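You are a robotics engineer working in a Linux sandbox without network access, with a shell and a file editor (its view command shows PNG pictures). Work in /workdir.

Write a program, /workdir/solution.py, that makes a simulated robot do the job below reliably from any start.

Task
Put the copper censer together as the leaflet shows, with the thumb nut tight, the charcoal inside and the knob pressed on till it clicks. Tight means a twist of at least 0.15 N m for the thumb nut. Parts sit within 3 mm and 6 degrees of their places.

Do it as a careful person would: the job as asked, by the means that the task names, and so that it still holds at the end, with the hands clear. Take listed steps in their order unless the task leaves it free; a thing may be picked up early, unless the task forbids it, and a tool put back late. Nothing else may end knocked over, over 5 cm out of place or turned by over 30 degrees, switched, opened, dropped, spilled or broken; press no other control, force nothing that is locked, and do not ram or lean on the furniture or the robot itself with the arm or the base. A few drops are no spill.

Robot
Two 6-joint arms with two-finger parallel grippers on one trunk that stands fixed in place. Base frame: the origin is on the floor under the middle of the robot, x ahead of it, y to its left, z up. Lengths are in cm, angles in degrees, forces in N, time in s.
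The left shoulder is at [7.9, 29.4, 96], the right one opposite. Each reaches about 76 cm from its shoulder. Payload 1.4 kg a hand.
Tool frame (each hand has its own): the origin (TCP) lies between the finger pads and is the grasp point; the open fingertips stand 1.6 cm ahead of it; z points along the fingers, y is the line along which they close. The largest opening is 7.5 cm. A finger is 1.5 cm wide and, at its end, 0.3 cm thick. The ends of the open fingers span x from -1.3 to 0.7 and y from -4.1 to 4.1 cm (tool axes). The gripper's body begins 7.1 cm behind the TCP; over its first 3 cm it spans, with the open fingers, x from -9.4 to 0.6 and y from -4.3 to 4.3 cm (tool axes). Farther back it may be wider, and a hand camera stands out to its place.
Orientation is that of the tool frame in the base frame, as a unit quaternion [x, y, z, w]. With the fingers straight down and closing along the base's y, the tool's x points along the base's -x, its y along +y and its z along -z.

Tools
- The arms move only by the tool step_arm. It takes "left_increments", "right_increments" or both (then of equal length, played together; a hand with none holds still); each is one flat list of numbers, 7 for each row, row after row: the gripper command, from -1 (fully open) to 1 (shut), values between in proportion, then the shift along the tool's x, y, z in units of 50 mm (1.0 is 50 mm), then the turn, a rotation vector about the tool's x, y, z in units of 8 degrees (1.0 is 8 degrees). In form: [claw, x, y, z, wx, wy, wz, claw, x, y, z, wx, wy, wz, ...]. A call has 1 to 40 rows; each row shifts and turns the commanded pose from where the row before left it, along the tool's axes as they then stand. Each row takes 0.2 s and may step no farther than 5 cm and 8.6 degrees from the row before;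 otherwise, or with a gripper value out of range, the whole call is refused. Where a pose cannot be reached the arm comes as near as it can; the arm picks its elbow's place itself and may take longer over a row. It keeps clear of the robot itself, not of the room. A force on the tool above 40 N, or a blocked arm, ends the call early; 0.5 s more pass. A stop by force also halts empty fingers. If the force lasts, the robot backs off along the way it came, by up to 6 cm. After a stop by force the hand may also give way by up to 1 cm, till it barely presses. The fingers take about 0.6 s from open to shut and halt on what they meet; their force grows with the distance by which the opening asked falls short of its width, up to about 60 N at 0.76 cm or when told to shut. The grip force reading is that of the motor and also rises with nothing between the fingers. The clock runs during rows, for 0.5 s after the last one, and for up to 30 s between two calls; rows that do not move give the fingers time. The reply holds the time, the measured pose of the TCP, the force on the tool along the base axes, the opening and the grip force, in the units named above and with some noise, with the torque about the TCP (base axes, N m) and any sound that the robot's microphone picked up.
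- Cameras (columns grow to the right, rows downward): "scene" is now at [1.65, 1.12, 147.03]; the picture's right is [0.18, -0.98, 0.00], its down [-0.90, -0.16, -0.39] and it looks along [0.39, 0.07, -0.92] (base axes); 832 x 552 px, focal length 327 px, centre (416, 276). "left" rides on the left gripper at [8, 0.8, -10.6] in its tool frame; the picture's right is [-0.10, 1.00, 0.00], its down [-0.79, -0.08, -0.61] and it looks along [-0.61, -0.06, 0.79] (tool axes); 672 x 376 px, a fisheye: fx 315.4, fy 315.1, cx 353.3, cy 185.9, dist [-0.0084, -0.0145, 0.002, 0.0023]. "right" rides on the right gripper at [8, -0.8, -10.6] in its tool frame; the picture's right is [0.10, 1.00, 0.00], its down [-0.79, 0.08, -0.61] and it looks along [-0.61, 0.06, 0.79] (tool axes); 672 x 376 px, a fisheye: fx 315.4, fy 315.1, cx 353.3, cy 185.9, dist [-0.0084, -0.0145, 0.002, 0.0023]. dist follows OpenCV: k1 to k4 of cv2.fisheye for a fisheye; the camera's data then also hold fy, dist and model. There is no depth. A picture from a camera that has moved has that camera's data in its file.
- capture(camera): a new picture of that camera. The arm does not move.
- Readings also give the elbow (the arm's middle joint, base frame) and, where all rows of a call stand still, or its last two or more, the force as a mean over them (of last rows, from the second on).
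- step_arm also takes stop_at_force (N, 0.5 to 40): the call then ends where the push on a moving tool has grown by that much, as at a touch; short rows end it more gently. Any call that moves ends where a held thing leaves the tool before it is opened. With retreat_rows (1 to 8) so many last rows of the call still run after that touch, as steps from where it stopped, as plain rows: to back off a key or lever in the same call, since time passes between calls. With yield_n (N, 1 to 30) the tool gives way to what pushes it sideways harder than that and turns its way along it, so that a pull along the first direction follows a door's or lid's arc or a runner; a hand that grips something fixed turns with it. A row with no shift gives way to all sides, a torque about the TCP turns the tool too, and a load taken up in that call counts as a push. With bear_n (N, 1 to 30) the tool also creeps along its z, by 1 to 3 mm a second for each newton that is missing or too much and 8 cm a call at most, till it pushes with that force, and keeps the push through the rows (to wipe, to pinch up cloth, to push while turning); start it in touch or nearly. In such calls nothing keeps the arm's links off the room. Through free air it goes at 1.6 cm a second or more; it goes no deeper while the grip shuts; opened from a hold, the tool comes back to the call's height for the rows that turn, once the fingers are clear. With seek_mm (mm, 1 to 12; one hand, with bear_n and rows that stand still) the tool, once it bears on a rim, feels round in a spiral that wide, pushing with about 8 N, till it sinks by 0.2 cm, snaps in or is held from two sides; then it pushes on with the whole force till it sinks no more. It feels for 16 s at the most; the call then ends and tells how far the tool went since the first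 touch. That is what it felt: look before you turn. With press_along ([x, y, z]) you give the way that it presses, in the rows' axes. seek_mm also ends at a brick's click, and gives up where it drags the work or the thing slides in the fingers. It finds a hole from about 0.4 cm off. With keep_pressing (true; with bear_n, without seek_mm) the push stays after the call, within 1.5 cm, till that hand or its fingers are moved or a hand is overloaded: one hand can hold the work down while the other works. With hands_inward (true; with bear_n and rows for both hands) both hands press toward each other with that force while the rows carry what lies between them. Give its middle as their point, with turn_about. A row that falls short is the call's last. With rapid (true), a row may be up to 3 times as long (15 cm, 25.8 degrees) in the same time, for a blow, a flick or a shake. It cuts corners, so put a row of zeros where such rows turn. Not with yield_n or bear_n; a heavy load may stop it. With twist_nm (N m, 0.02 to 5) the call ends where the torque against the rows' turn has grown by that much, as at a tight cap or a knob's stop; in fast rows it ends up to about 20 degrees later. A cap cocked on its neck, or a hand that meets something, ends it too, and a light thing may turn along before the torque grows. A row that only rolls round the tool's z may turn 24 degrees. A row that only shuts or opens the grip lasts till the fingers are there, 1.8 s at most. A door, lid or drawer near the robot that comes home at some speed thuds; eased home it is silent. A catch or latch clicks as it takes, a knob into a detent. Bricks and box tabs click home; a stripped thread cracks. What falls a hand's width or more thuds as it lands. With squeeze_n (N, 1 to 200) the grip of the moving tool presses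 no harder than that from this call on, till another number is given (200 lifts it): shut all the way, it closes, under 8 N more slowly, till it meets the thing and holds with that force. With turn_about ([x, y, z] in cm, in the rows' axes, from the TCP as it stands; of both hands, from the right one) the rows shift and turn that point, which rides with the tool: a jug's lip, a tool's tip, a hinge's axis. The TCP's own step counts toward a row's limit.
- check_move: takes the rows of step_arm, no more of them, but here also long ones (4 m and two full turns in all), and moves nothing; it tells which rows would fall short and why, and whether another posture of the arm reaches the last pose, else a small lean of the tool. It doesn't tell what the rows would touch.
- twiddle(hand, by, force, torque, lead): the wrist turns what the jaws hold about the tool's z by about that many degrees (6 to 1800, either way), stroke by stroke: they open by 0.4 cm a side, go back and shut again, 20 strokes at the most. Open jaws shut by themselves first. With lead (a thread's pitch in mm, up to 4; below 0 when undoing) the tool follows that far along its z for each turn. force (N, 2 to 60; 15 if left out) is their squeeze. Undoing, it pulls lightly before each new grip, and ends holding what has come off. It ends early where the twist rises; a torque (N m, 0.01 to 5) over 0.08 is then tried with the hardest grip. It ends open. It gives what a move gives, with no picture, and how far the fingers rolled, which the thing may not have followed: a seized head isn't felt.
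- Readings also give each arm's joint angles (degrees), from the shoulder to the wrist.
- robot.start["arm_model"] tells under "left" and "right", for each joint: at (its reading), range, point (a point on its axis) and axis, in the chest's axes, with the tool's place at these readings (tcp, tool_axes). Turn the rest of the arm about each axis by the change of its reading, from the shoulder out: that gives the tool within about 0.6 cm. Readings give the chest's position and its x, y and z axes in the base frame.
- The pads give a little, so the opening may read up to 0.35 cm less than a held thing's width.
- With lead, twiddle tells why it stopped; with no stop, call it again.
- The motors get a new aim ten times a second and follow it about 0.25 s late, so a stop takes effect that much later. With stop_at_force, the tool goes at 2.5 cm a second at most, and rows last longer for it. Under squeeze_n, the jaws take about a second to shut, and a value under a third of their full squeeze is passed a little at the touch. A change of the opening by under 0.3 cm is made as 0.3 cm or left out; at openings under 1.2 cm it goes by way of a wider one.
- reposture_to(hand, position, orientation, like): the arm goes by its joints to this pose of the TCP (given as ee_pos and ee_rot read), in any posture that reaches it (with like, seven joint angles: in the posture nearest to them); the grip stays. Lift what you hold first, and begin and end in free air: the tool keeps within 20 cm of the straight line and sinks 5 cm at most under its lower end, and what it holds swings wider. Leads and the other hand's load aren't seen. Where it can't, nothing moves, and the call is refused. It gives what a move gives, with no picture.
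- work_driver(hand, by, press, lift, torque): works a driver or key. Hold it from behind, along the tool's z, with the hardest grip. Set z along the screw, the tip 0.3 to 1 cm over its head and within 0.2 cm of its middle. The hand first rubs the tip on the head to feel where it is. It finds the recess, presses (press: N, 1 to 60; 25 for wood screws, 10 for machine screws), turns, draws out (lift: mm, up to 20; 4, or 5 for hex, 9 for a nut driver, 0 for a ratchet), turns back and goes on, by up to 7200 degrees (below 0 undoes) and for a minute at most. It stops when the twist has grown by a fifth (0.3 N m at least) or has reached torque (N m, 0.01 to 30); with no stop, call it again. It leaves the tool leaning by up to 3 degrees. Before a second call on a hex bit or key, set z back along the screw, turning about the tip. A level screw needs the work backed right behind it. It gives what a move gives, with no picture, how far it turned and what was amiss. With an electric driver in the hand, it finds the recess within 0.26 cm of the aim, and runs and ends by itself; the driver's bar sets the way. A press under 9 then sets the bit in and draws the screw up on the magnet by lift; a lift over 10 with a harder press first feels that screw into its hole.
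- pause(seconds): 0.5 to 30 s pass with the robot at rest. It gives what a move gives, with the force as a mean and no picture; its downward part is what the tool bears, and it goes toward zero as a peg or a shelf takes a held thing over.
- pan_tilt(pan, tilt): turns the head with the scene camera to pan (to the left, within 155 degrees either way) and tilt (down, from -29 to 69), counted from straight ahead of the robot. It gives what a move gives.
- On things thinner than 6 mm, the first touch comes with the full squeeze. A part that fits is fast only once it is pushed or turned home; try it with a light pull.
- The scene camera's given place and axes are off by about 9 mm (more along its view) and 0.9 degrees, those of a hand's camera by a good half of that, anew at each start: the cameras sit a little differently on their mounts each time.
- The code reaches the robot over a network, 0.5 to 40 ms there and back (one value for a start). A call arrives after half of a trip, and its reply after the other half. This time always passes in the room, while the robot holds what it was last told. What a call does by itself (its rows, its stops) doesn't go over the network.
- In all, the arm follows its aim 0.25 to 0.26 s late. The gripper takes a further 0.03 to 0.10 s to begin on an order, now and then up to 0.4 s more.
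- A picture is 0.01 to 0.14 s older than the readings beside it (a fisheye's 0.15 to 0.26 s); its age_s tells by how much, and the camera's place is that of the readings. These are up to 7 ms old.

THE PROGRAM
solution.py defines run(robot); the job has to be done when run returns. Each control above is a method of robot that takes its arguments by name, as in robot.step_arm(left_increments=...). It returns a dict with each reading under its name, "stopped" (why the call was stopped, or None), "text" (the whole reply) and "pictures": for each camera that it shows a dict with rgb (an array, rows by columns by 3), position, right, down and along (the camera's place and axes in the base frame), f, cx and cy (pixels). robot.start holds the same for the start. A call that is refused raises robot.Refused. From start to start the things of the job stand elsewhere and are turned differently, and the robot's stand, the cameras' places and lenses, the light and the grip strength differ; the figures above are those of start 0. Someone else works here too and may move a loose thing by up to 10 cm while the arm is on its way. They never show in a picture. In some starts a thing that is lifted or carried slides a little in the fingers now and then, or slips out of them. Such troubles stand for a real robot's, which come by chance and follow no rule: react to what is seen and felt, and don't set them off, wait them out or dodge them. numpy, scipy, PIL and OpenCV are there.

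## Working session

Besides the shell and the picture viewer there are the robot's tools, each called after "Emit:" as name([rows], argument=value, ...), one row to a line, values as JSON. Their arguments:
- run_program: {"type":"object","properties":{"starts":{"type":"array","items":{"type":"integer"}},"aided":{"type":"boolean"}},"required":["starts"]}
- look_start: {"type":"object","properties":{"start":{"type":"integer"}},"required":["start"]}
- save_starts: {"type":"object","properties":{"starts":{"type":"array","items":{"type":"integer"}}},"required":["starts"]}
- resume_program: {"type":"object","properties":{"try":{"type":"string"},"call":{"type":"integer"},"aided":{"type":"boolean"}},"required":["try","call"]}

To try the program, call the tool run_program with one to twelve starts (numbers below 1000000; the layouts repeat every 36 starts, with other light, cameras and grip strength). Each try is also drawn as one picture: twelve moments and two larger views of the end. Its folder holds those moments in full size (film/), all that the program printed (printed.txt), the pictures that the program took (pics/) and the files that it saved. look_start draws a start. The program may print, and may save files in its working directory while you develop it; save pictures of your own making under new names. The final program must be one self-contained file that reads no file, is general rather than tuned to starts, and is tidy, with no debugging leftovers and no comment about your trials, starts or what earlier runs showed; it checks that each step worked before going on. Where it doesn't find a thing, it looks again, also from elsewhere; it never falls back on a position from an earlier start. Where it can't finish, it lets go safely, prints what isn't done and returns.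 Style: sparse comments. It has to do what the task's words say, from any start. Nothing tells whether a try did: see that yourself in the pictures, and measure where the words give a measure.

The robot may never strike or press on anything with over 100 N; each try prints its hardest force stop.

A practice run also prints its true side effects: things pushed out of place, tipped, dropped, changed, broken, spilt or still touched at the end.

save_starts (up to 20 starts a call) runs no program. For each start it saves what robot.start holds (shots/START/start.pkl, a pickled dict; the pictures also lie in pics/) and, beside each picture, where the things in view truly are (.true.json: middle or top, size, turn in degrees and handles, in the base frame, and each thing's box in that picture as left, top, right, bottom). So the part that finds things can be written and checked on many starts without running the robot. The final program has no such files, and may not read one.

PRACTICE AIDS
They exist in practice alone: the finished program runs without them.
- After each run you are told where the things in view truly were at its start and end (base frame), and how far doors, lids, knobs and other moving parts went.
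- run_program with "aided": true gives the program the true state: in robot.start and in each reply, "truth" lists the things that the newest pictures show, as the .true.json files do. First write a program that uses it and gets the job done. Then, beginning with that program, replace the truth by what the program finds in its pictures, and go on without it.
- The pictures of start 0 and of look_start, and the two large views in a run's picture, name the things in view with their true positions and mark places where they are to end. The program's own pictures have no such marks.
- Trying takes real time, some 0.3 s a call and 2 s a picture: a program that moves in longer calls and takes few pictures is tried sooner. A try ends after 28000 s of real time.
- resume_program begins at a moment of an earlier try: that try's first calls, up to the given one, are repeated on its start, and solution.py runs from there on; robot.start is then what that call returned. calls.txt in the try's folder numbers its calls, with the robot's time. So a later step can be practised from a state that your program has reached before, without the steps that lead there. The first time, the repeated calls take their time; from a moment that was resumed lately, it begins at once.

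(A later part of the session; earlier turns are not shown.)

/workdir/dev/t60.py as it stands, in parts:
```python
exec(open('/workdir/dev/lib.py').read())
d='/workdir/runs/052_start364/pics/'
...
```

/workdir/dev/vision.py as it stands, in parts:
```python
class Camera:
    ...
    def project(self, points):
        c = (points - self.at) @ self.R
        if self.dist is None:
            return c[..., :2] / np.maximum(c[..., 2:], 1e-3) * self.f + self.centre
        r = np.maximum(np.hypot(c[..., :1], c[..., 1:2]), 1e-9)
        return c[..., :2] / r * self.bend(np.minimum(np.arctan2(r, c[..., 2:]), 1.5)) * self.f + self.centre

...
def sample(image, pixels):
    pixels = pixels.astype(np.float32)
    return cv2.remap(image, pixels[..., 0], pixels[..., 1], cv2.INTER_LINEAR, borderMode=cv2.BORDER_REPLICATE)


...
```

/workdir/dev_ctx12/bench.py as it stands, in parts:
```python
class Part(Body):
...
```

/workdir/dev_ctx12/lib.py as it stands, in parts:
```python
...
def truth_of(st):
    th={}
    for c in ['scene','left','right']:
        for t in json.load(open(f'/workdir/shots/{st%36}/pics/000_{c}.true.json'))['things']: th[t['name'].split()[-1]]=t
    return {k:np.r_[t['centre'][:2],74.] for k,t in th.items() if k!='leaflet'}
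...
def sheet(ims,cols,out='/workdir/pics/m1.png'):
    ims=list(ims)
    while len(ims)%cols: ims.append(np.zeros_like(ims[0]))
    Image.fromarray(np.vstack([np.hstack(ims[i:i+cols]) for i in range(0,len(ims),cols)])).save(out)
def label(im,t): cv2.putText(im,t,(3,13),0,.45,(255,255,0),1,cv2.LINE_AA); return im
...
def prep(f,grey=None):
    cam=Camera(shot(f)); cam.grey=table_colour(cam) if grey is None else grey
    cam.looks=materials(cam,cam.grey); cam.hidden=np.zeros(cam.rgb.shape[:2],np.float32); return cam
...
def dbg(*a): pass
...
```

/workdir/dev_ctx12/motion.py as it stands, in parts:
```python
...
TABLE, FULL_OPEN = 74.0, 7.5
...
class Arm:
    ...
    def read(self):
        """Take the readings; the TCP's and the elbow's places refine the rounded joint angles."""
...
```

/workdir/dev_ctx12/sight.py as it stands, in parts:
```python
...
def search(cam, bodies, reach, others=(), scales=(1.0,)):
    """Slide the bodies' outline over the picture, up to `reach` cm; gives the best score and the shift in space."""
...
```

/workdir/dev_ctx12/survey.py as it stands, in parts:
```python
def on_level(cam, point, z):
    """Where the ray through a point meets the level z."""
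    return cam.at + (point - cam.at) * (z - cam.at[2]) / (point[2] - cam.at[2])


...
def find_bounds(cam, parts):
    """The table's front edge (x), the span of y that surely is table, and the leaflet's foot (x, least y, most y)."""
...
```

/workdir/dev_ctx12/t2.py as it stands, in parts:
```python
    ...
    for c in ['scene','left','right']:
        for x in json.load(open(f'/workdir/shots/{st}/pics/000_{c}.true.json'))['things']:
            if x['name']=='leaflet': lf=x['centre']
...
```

View /workdir/pics/m1.png

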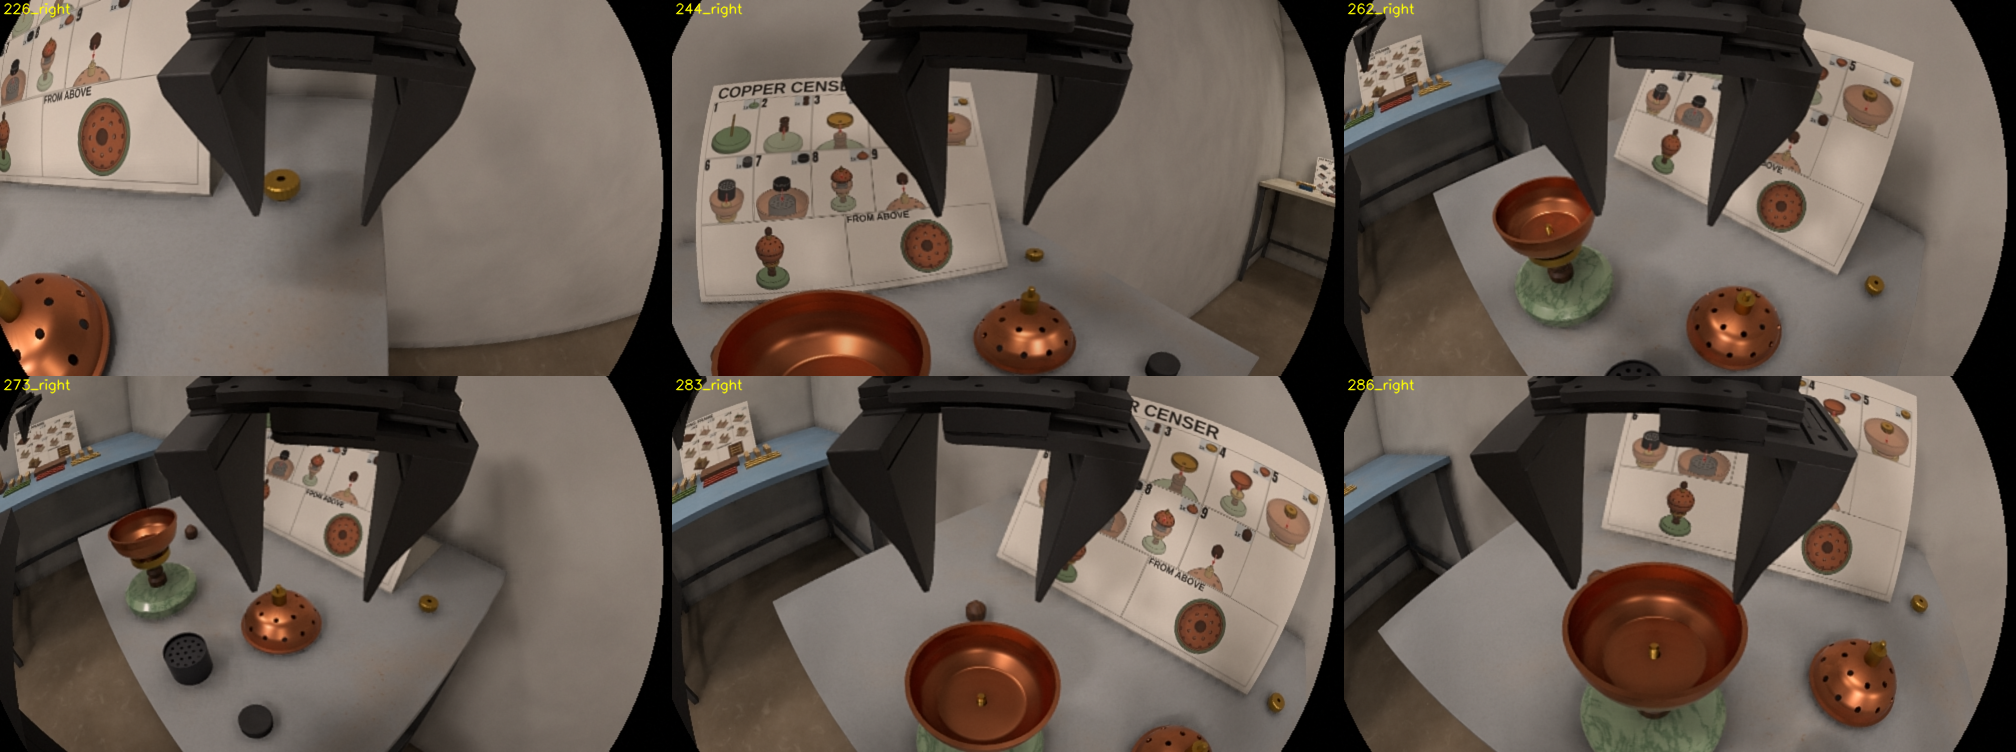

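```bash
cd /workdir; cat > dev/t61.py <<'E'
exec(open('/workdir/dev/lib.py').read())
import re
L={}
for st in range(36):
    for c in ['scene','left','right']:
        for t in json.load(open(f'/workdir/shots/{st}/pics/000_{c}.true.json'))['things']:
            if t['name']=='leaflet': L[st]=t
print(len(L), L[min(L)])
rows=[]
for f in sorted(glob.glob('/workdir/runs/04[046789]_*/dbg.txt')):
    st=int(f.split('start')[1].split('/')[0])%36
    b=[x for x in open(f) if ' bounds ' in x]
    if not b or st not in L: continue
    v=[float(x) for x in re.findall(r'-?\d+\.\d*',b[0].replace('float64',''))]
    rows.append([v[3]-L[st]['centre'][0],(v[4]+v[5])/2-L[st]['centre'][1],L[st]['yaw']])
rows=np.array(rows); print(len(rows),rows.mean(0),rows.std(0),rows.min(0),rows.max(0))
print(np.sort(rows[:,0])); print(np.sort(rows[:,1]))
E
python3 dev/t61.py; python3 - <<'E'
exec(open('/workdir/dev/lib.py').read())
d='/workdir/runs/052_start365/pics/'
ims=[]
for f in ('201_left','210_scene','220_right','223_right','306_right','309_right','312_right','316_right','321_right'):
    im=np.array(Image.open(d+f+'.png').convert('RGB'))
    im=im[::-1,::-1].copy() if 'scene' not in f else cv2.resize(im[150:370,220:612],(672,376))
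    ims.append(label(im,f))
sheet(ims,3)
E
```

```text
14 {'name': 'leaflet', 'centre': [74.5, 7.3, 87.3], 'size': [42.0, 19.3, 26.5], 'yaw': -91.0, 'tilt': 0, 'foot_top_z': [74.0, 100.5], 'box': [482, 246, 643, 413]}
25 [ -9.83   0.62 -89.64] [0.67 1.33 1.32] [-10.76  -1.85 -92.  ] [ -8.91   3.3  -87.  ]
[-10.76 -10.68 -10.67 -10.66 -10.66 -10.53 -10.5  -10.4  -10.38 -10.25 -10.19 -10.05  -9.74  -9.7   -9.54  -9.37  -9.28  -9.26  -9.23  -9.01  -9.    -8.98  -8.98  -8.98
  -8.91]
[-1.85 -1.11 -0.81 -0.77 -0.35 -0.33 -0.33 -0.31 -0.28 -0.14  0.02  0.29  0.31  0.32  0.84  0.89  1.1   1.31  1.75  1.76  1.85  2.1   2.62  3.29  3.3 ]
```

View /workdir/pics/m1.png

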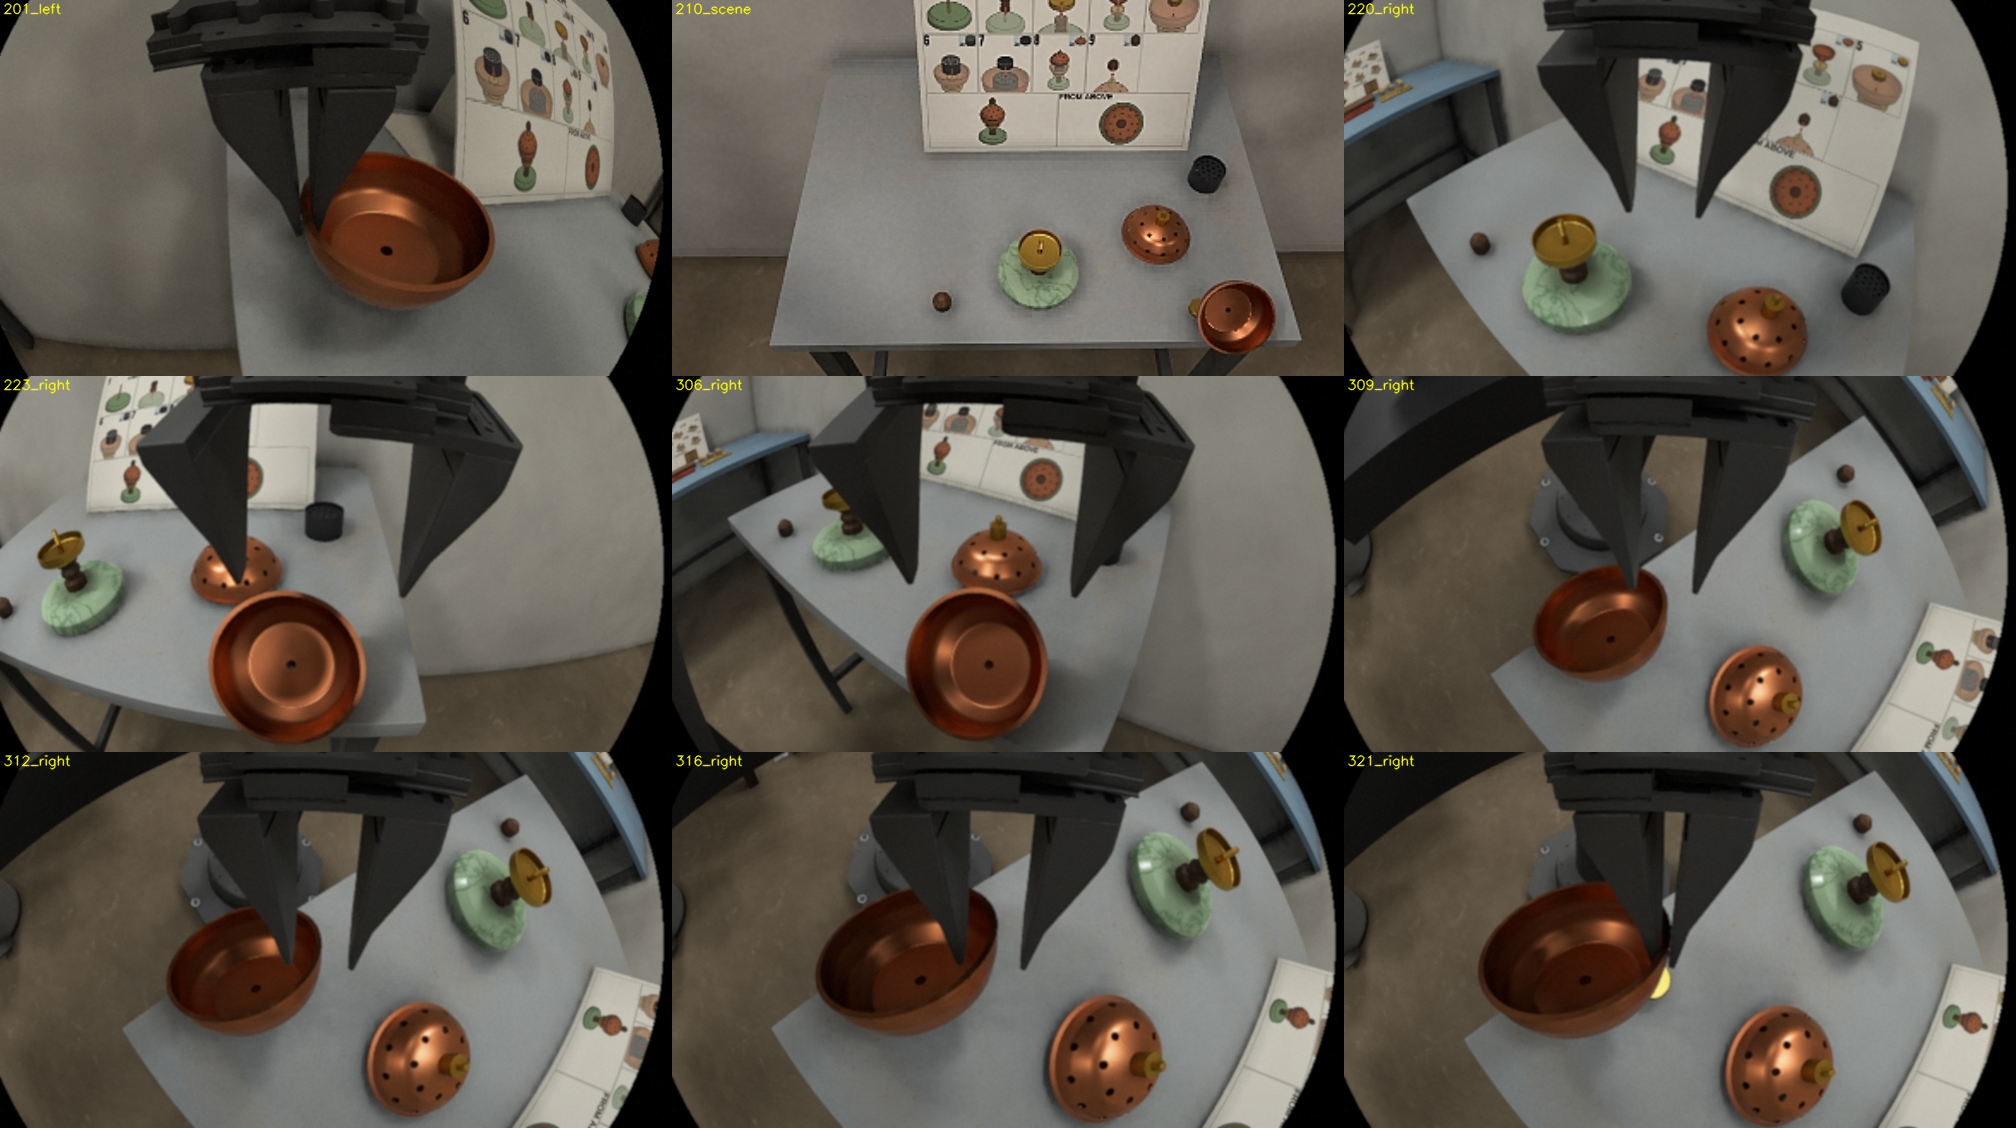

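```bash
cd /workdir; cp -r dev dev_ctx13; cat > dev/t62.py <<'E'
exec(open('/workdir/dev/lib.py').read())
L={}
for st in range(36):
    for c in ['scene','left','right']:
        for t in json.load(open(f'/workdir/shots/{st}/pics/000_{c}.true.json'))['things']:
            if t['name']=='leaflet': L[st]=t
def middle(cam,x):
    ys,hs=np.arange(-60,60,0.25),np.arange(2,7,0.5)[:,None]
    sheet=np.stack(np.broadcast_arrays(x+0.42*hs,ys,TABLE+hs),-1)
    light=np.median(sample(cam.looks['light'],cam.project(sheet)),0)
    rise=np.clip(light[4:]-light[:-4],-0.15,0.15)
    n=int(42/0.25)
    sc=rise[:-n]-rise[n:]
    sc=cv2.GaussianBlur(sc[None],(0,0),1.5)[0]
    k=sc.argmax(); rest=sc[np.abs(np.arange(len(sc))-k)>8].max()
    return ys[k+2]+21,sc[k],rest
rows=[]
for d in sorted(glob.glob('/workdir/runs/04[04567]_*')+glob.glob('/workdir/runs/05[012]_*')):
    st=int(d.split('start')[1])%36
    f=sorted(f for f in glob.glob(d+'/pics/*_scene.png') if '/000_' not in f)[0]
    cam=prep(f); T=truth_of(st); parts=[Part(n,a) for n,a in T.items()]
    sh=[search(cam,[p],3.0) for p in parts]
    sh=np.median([on_level(cam,p.middle()+s,p.middle()[2])-p.middle() for p,(sc,s) in zip(parts,sh) if sc and sc>.6],0)
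    cam.at=cam.at-sh
    b=find_bounds(cam,parts)[2]; m,sc,rest=middle(cam,b[0]+1)
    t=L[st]['centre'] if st in L else [np.nan]*3
    rows.append([st,b[0]-t[0],(b[1]+b[2])/2-t[1],m-t[1],m-(b[1]+b[2])/2,sc,rest,m])
r=np.array(rows); print(len(r)); 
for k in (1,2,3,4,5,6): v=r[:,k][np.isfinite(r[:,k])]; print(k,len(v),np.percentile(v,[0,5,50,95,100]))
print('spread by layout',max(np.ptp(r[r[:,0]==s,7]) for s in set(r[:,0])))
print(r[(r[:,5]-r[:,6]<0.06)])
E
time python3 dev/t62.py
```

```text
96
1 36 [-10.5  -10.17  -9.65  -9.2   -8.7 ]
2 36 [-1.79 -0.43  0.61  2.54  3.61]
3 36 [-12.55 -12.31  -0.07   0.51  32.7 ]
4 96 [-35.81 -13.63  -0.22   7.76  34.49]
5 96 [0.16 0.17 0.26 0.28 0.29]
6 96 [0.14 0.15 0.17 0.26 0.28]
spread by layout 35.0
[[  9.    -9.2   -0.14  -0.1    0.04   0.21   0.17  -2.5 ]
 [ 12.    -9.2    0.26   0.5    0.24   0.26   0.21   1.5 ]
 [ 14.    -9.4    0.86 -12.25 -13.11   0.29   0.28   4.25]
 [ 16.      nan    nan    nan   2.84   0.19   0.16  -4.  ]
 [ 17.    -9.7    0.86  -0.15  -1.01   0.26   0.22   7.25]
 [ 18.      nan    nan    nan -12.32   0.29   0.26  -6.  ]
 [ 21.      nan    nan    nan  -3.11   0.21   0.18 -11.75]
 [ 22.    -9.9   -0.12  -0.35  -0.23   0.26   0.23  -6.75]
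 [ 24.      nan    nan    nan   0.69   0.18   0.16   3.25]
 [ 25.    -9.9    0.12   0.    -0.12   0.25   0.22   3.  ]
 [ 26.      nan    nan    nan   0.34   0.26   0.23  -7.  ]
 [ 27.      nan    nan    nan   0.64   0.26   0.24  21.  ]
 [ 28.      nan    nan    nan   0.49   0.27   0.24   6.75]
 [ 31.      nan    nan    nan   0.83   0.25   0.19  -1.5 ]
 [ 33.      nan    nan    nan   0.33   0.22   0.17  -1.  ]
 [ 34.      nan    nan    nan   1.29   0.18   0.17  -3.  ]
 [ 35.    -9.6    0.46   0.2   -0.26   0.25   0.23   3.5 ]
 [  2.    -9.7    2.26  -0.55  -2.81   0.26   0.25  -4.25]
 [  4.    -8.7   -0.57 -12.25 -11.68   0.22   0.22 -12.25]
 [ 14.    -9.4    0.86 -12.   -12.86   0.29   0.27   4.5 ]
 [ 15.      nan    nan    nan -35.81   0.17   0.17 -22.25]
 [ 16.      nan    nan    nan   3.09   0.17   0.17  -3.  ]
 [ 18.      nan    nan    nan -13.82   0.22   0.2   -6.5 ]
 [ 21.      nan    nan    nan  -0.61   0.26   0.26 -12.25]
 [ 22.    -9.4   -0.37   0.4    0.77   0.17   0.15  -6.  ]
 [ 23.      nan    nan    nan  12.98   0.26   0.22  17.5 ]
 [ 24.      nan    nan    nan   3.19   0.2    0.17   2.75]
 [ 26.      nan    nan    nan  -1.41   0.18   0.16  -6.  ]
 [ 27.      nan    nan    nan   1.89   0.19   0.15  21.5 ]
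 [ 28.      nan    nan    nan  -6.51   0.28   0.26  -5.75]
 [ 29.      nan    nan    nan  -8.61   0.24   0.24 -16.  ]
 [ 30.      nan    nan    nan  32.48   0.17   0.16  19.75]
 [ 31.      nan    nan    nan   0.83   0.24   0.22  -1.75]
 [ 34.      nan    nan    nan   0.29   0.18   0.15  -2.75]
 [ 35.   -10.1   -0.04  -0.05  -0.01   0.25   0.23   3.25]
 [ 12.    -9.2   -0.24  -0.25  -0.01   0.19   0.18   0.75]
 [ 14.    -9.4   -0.14 -12.5  -12.36   0.28   0.26   4.  ]
 [ 17.    -9.2    0.61  -0.15  -0.76   0.22   0.18   7.25]
 [ 18.      nan    nan    nan -12.57   0.26   0.24  -5.75]
 [ 20.      nan    nan    nan   1.77   0.19   0.16  -7.75]
 [ 21.      nan    nan    nan -14.86   0.24   0.21 -25.75]
 [ 26.      nan    nan    nan  -1.91   0.22   0.16  -6.75]
 [ 28.      nan    nan    nan -35.76   0.16   0.16 -28.25]
 [ 30.      nan    nan    nan  -1.52   0.17   0.16 -13.5 ]
 [ 31.      nan    nan    nan   0.08   0.22   0.19  -1.25]
 [ 34.      nan    nan    nan  -0.21   0.24   0.22  -3.  ]
 [ 35.    -9.6   -1.79  32.7   34.49   0.17   0.16  36.  ]
 [  2.    -9.2    1.01 -12.55 -13.56   0.22   0.21 -16.25]
 [  6.      nan    nan    nan  -0.81   0.22   0.17  -6.5 ]
 [  7.      nan    nan    nan   4.09   0.17   0.17  -4.75]]
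real	0m10.448s
user	0m8.522s
sys	0m0.322s
```

```bash
cd /workdir; ls; cmp solution.py final_v2.py && echo same; grep -n "leaflet" dev/*.py | grep -v "^dev/t[0-9]" | head -60
```

```text
build.sh
dev
dev_ctx10
dev_ctx11
dev_ctx12
dev_ctx13
dev_ctx5
dev_ctx6
dev_ctx7
dev_ctx8
dev_ctx9
final.py
final_v1.py
final_v2.py
ov.sh
ov2.sh
pics
runs
seg.sh
sh2.sh
shots
show.sh
solution.py
start0
same
dev/hands.py:75:        front, span, leaflet = self.bounds
dev/hands.py:76:        self.bounds = (front + shift[0], np.add(span, shift[1]), np.add(leaflet, shift[[0, 1, 1]]))
dev/lib.py:12:    return {k:np.r_[t['centre'][:2],74.] for k,t in th.items() if k!='leaflet'}
dev/lib.py:39:        l['T']={t['name'].split()[-1]:np.r_[t['centre'][:2],t['foot_top_z'][0]] for t in l['reply'].get('truth',[]) if t['name']!='leaflet'}
dev/plan.py:78:def room(p, R, balls, bodies, leaflet):
dev/plan.py:79:    """The hand's least gap to the bodies, the leaflet, the robot's shelf and the table, for one or many poses."""
dev/plan.py:81:    gaps = [np.where((c[..., 1] > leaflet[1]) & (c[..., 1] < leaflet[2]),
dev/plan.py:82:                     0.92 * (leaflet[0] - c[..., 0]) + 0.39 * (c[..., 2] - TABLE), 99),
dev/plan.py:137:        front, (low, high), leaflet = self.bounds
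dev/plan.py:141:        spots = spots[spots[:, 0] + radius + 3 < leaflet[0]]
dev/plantest.py:21:            if x['name']=='leaflet': lf=x['centre']
dev/seats.py:5:# The height of each part's underside in the finished censer, in the leaflet's order.
dev/survey.py:20:def is_known(cam, point, known, leaflet):
dev/survey.py:21:    """Tell whether what a picture shows at a point is one of the known bodies, or a drawing on the leaflet."""
dev/survey.py:22:    if leaflet is not None and point[0] > leaflet[0] and leaflet[1] - 5 < point[1] < leaflet[2] + 5:
dev/survey.py:28:def find_on_table(cam, group, known, leaflet):
dev/survey.py:44:            if score and score > best[0] and not is_known(cam, at + half, known, leaflet):
dev/survey.py:73:    """The table's front edge (x), the span of y that surely is table, and the leaflet's foot (x, least y, most y)."""
dev/x2.py:12:    T.pop('leaflet', 0)
```

```bash
cd /workdir; cat dev/survey.py; cat dev/t60.py; cat dev/t62.py
```

```text
def on_level(cam, point, z):
    """Where the ray through a point meets the level z."""
    return cam.at + (point - cam.at) * (z - cam.at[2]) / (point[2] - cam.at[2])


def ring(n):
    angle = np.arange(n) * 2 * np.pi / n
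    return np.c_[np.cos(angle), np.sin(angle), 0 * angle]


def table_around(cam, body):
    """The share of the ground round a body that looks like the table."""
    rings = np.stack([np.r_[body.middle()[:2], TABLE] + ring(24) * (body.shape.radius + gap) for gap in (1.2, 2.2)])
    free = np.isinf(body.hit(cam.at, unit(rings.reshape(-1, 3) - cam.at))[0])
    return float(sample(cam.looks['table'], cam.project(rings)).ravel()[free].mean())


def is_known(cam, point, known, leaflet):
    """Tell whether what a picture shows at a point is one of the known bodies, or a drawing on the leaflet."""
    if leaflet is not None and point[0] > leaflet[0] and leaflet[1] - 5 < point[1] < leaflet[2] + 5:
        return True
    rays = unit(point + 0.5 * ring(3) - cam.at)
    return any(np.isfinite(other.hit(cam.at, rays)[0]).sum() > 1 for other in known)


def find_on_table(cam, group, known, leaflet):
    """How well and where a picture best shows a group of bodies (the first on the table), apart from known things."""
    base = group[0]
    least = 0.75 if base.shape.stuff[0] == 'black' else 0.55 if base.shape.solid else 0.4
    best, half = (least, None), np.mean([b.middle() for b in group], 0) - base.at
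    steps = np.arange(-4, 4.1, 0.5)
    tile = np.stack(np.meshgrid(steps, steps, [min(base.shape.height / 2, 2.5)]), -1)[:, :, 0]
    for x in np.arange(25, 78, 7.0):
        for y in np.arange(-56, 57, 7.0):
            at = np.array([x - half[0], y - half[1], base.at[2]])
            uv = cam.project([x, y, TABLE] + tile)
            if (sample(cam.looks[base.shape.stuff[0]], uv) * cam.sees(uv)).sum() < 4:
                continue
            for reach, scales in ((4.0, (1.0,)), (0.8, (0.95, 1.05))):
                score, shift = search(cam, [b.moved(np.eye(3), at - base.at) for b in group], reach, scales=scales)
                at = on_level(cam, at + shift + half, base.at[2] + half[2]) - half
            if score and score > best[0] and not is_known(cam, at + half, known, leaflet):
                score *= ramp(table_around(cam, Body(base.shape, at, base.up)), 0.1, 0.45)
                best = max(best, (score, at), key=lambda b: b[0])
    return best


def lies(part):
    """The ways in which a part can rest on the table, as headings and tilts."""
    yaws = range(0, 180 if part.name in REVERSIBLE else 360, 30)
    return [(0, 0)] + [(yaw, tilt) for tilt in LIES.get(part.name, ()) for yaw in (yaws if tilt < 180 else [0])]


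def in_view(cam, body, others):
    """The share of a body that the picture should show."""
    X = np.vstack([body.middle(), body.middle() + ring(8) * (body.shape.radius + 0.5)])
    uv, far = cam.project(X), np.linalg.norm(X - cam.at, axis=1)
    free = cam.sees(uv, 10) & (sample(cam.hidden, uv[None])[0] < 0.5)
    for other in others:
        free &= other.hit(cam.at, unit(X - cam.at))[0] > far
    return free.mean()


def within(body, other):
    """Tell whether a body would stand inside a larger one."""
    radii = body.shape.radius, other.shape.radius
    return radii[0] < radii[1] and np.linalg.norm(body.middle() - other.middle()) < 0.4 * radii[1] + radii[0] * 1.3


def find_bounds(cam, parts):
    """The table's front edge (x), the span of y that surely is table, and the leaflet's foot (x, least y, most y)."""
    low = min(part.at[1] - part.shape.radius for part in parts)
    high = max(part.at[1] + part.shape.radius for part in parts)
    xs, ys = np.arange(18, 85, 0.5), np.arange(low - 5, high + 5, 0.5)
    uv = cam.project(np.stack(np.meshgrid(xs, ys, [TABLE], indexing='ij'), -1)[:, :, 0])
    table = sample(cam.looks['table'], uv)[:, np.abs(ys - (low + high) / 2) < 20].mean(1) > 0.8
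    front = min([part.at[0] - part.shape.radius for part in parts] + list(xs[table][:1] + 2.0))
    colour = sample(cv2.blur(cam.rgb, (3, 3)), uv) / cam.grey
    paper = (colour.min(2) > 1.05) & (colour[..., 1] > 1.13) & (xs > front + 15)[:, None]
    rows = np.flatnonzero(paper.sum(1) > 40)
    if not len(rows):
        return front, (low, high), (max(part.at[0] + part.shape.radius for part in parts), low, high)
    span = ys[paper[rows[0]:rows[0] + 6].mean(0) > 0.5]
    return front, (low, high), (xs[rows[0]] - 1.0, np.median(span) - 24, np.median(span) + 24)
exec(open('/workdir/dev/lib.py').read())
d='/workdir/runs/052_start364/pics/'
cam=prep(d+'005_scene.png'); T=truth_of(364)
parts=[Part(n,a) for n,a in T.items()]
b=find_bounds(cam,parts); print('bounds',b)
for f in ('233_scene','235_scene'):
    cam=prep(d+f+'.png')
    for lf in (b[2],None):
        print(f,lf is not None,find_on_table(cam,[Body(SHAPES['nut'],TABLE*UP)],[],lf))
ims=[]
for f in ('226_right','244_right','262_right','273_right','283_right','286_right'):
    im=np.array(Image.open(d+f+'.png').convert('RGB'))[::-1,::-1].copy(); ims.append(label(im,f))
sheet(ims,3)
exec(open('/workdir/dev/lib.py').read())
L={}
for st in range(36):
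    for c in ['scene','left','right']:
        for t in json.load(open(f'/workdir/shots/{st}/pics/000_{c}.true.json'))['things']:
            if t['name']=='leaflet': L[st]=t
def middle(cam,x):
    ys,hs=np.arange(-60,60,0.25),np.arange(2,7,0.5)[:,None]
    sheet=np.stack(np.broadcast_arrays(x+0.42*hs,ys,TABLE+hs),-1)
    light=np.median(sample(cam.looks['light'],cam.project(sheet)),0)
    rise=np.clip(light[4:]-light[:-4],-0.15,0.15)
    n=int(42/0.25)
    sc=rise[:-n]-rise[n:]
    sc=cv2.GaussianBlur(sc[None],(0,0),1.5)[0]
    k=sc.argmax(); rest=sc[np.abs(np.arange(len(sc))-k)>8].max()
    return ys[k+2]+21,sc[k],rest
rows=[]
for d in sorted(glob.glob('/workdir/runs/04[04567]_*')+glob.glob('/workdir/runs/05[012]_*')):
    st=int(d.split('start')[1])%36
    f=sorted(f for f in glob.glob(d+'/pics/*_scene.png') if '/000_' not in f)[0]
    cam=prep(f); T=truth_of(st); parts=[Part(n,a) for n,a in T.items()]
    sh=[search(cam,[p],3.0) for p in parts]
    sh=np.median([on_level(cam,p.middle()+s,p.middle()[2])-p.middle() for p,(sc,s) in zip(parts,sh) if sc and sc>.6],0)
    cam.at=cam.at-sh
    b=find_bounds(cam,parts)[2]; m,sc,rest=middle(cam,b[0]+1)
    t=L[st]['centre'] if st in L else [np.nan]*3
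    rows.append([st,b[0]-t[0],(b[1]+b[2])/2-t[1],m-t[1],m-(b[1]+b[2])/2,sc,rest,m])
r=np.array(rows); print(len(r)); 
for k in (1,2,3,4,5,6): v=r[:,k][np.isfinite(r[:,k])]; print(k,len(v),np.percentile(v,[0,5,50,95,100]))
print('spread by layout',max(np.ptp(r[r[:,0]==s,7]) for s in set(r[:,0])))
print(r[(r[:,5]-r[:,6]<0.06)])
```

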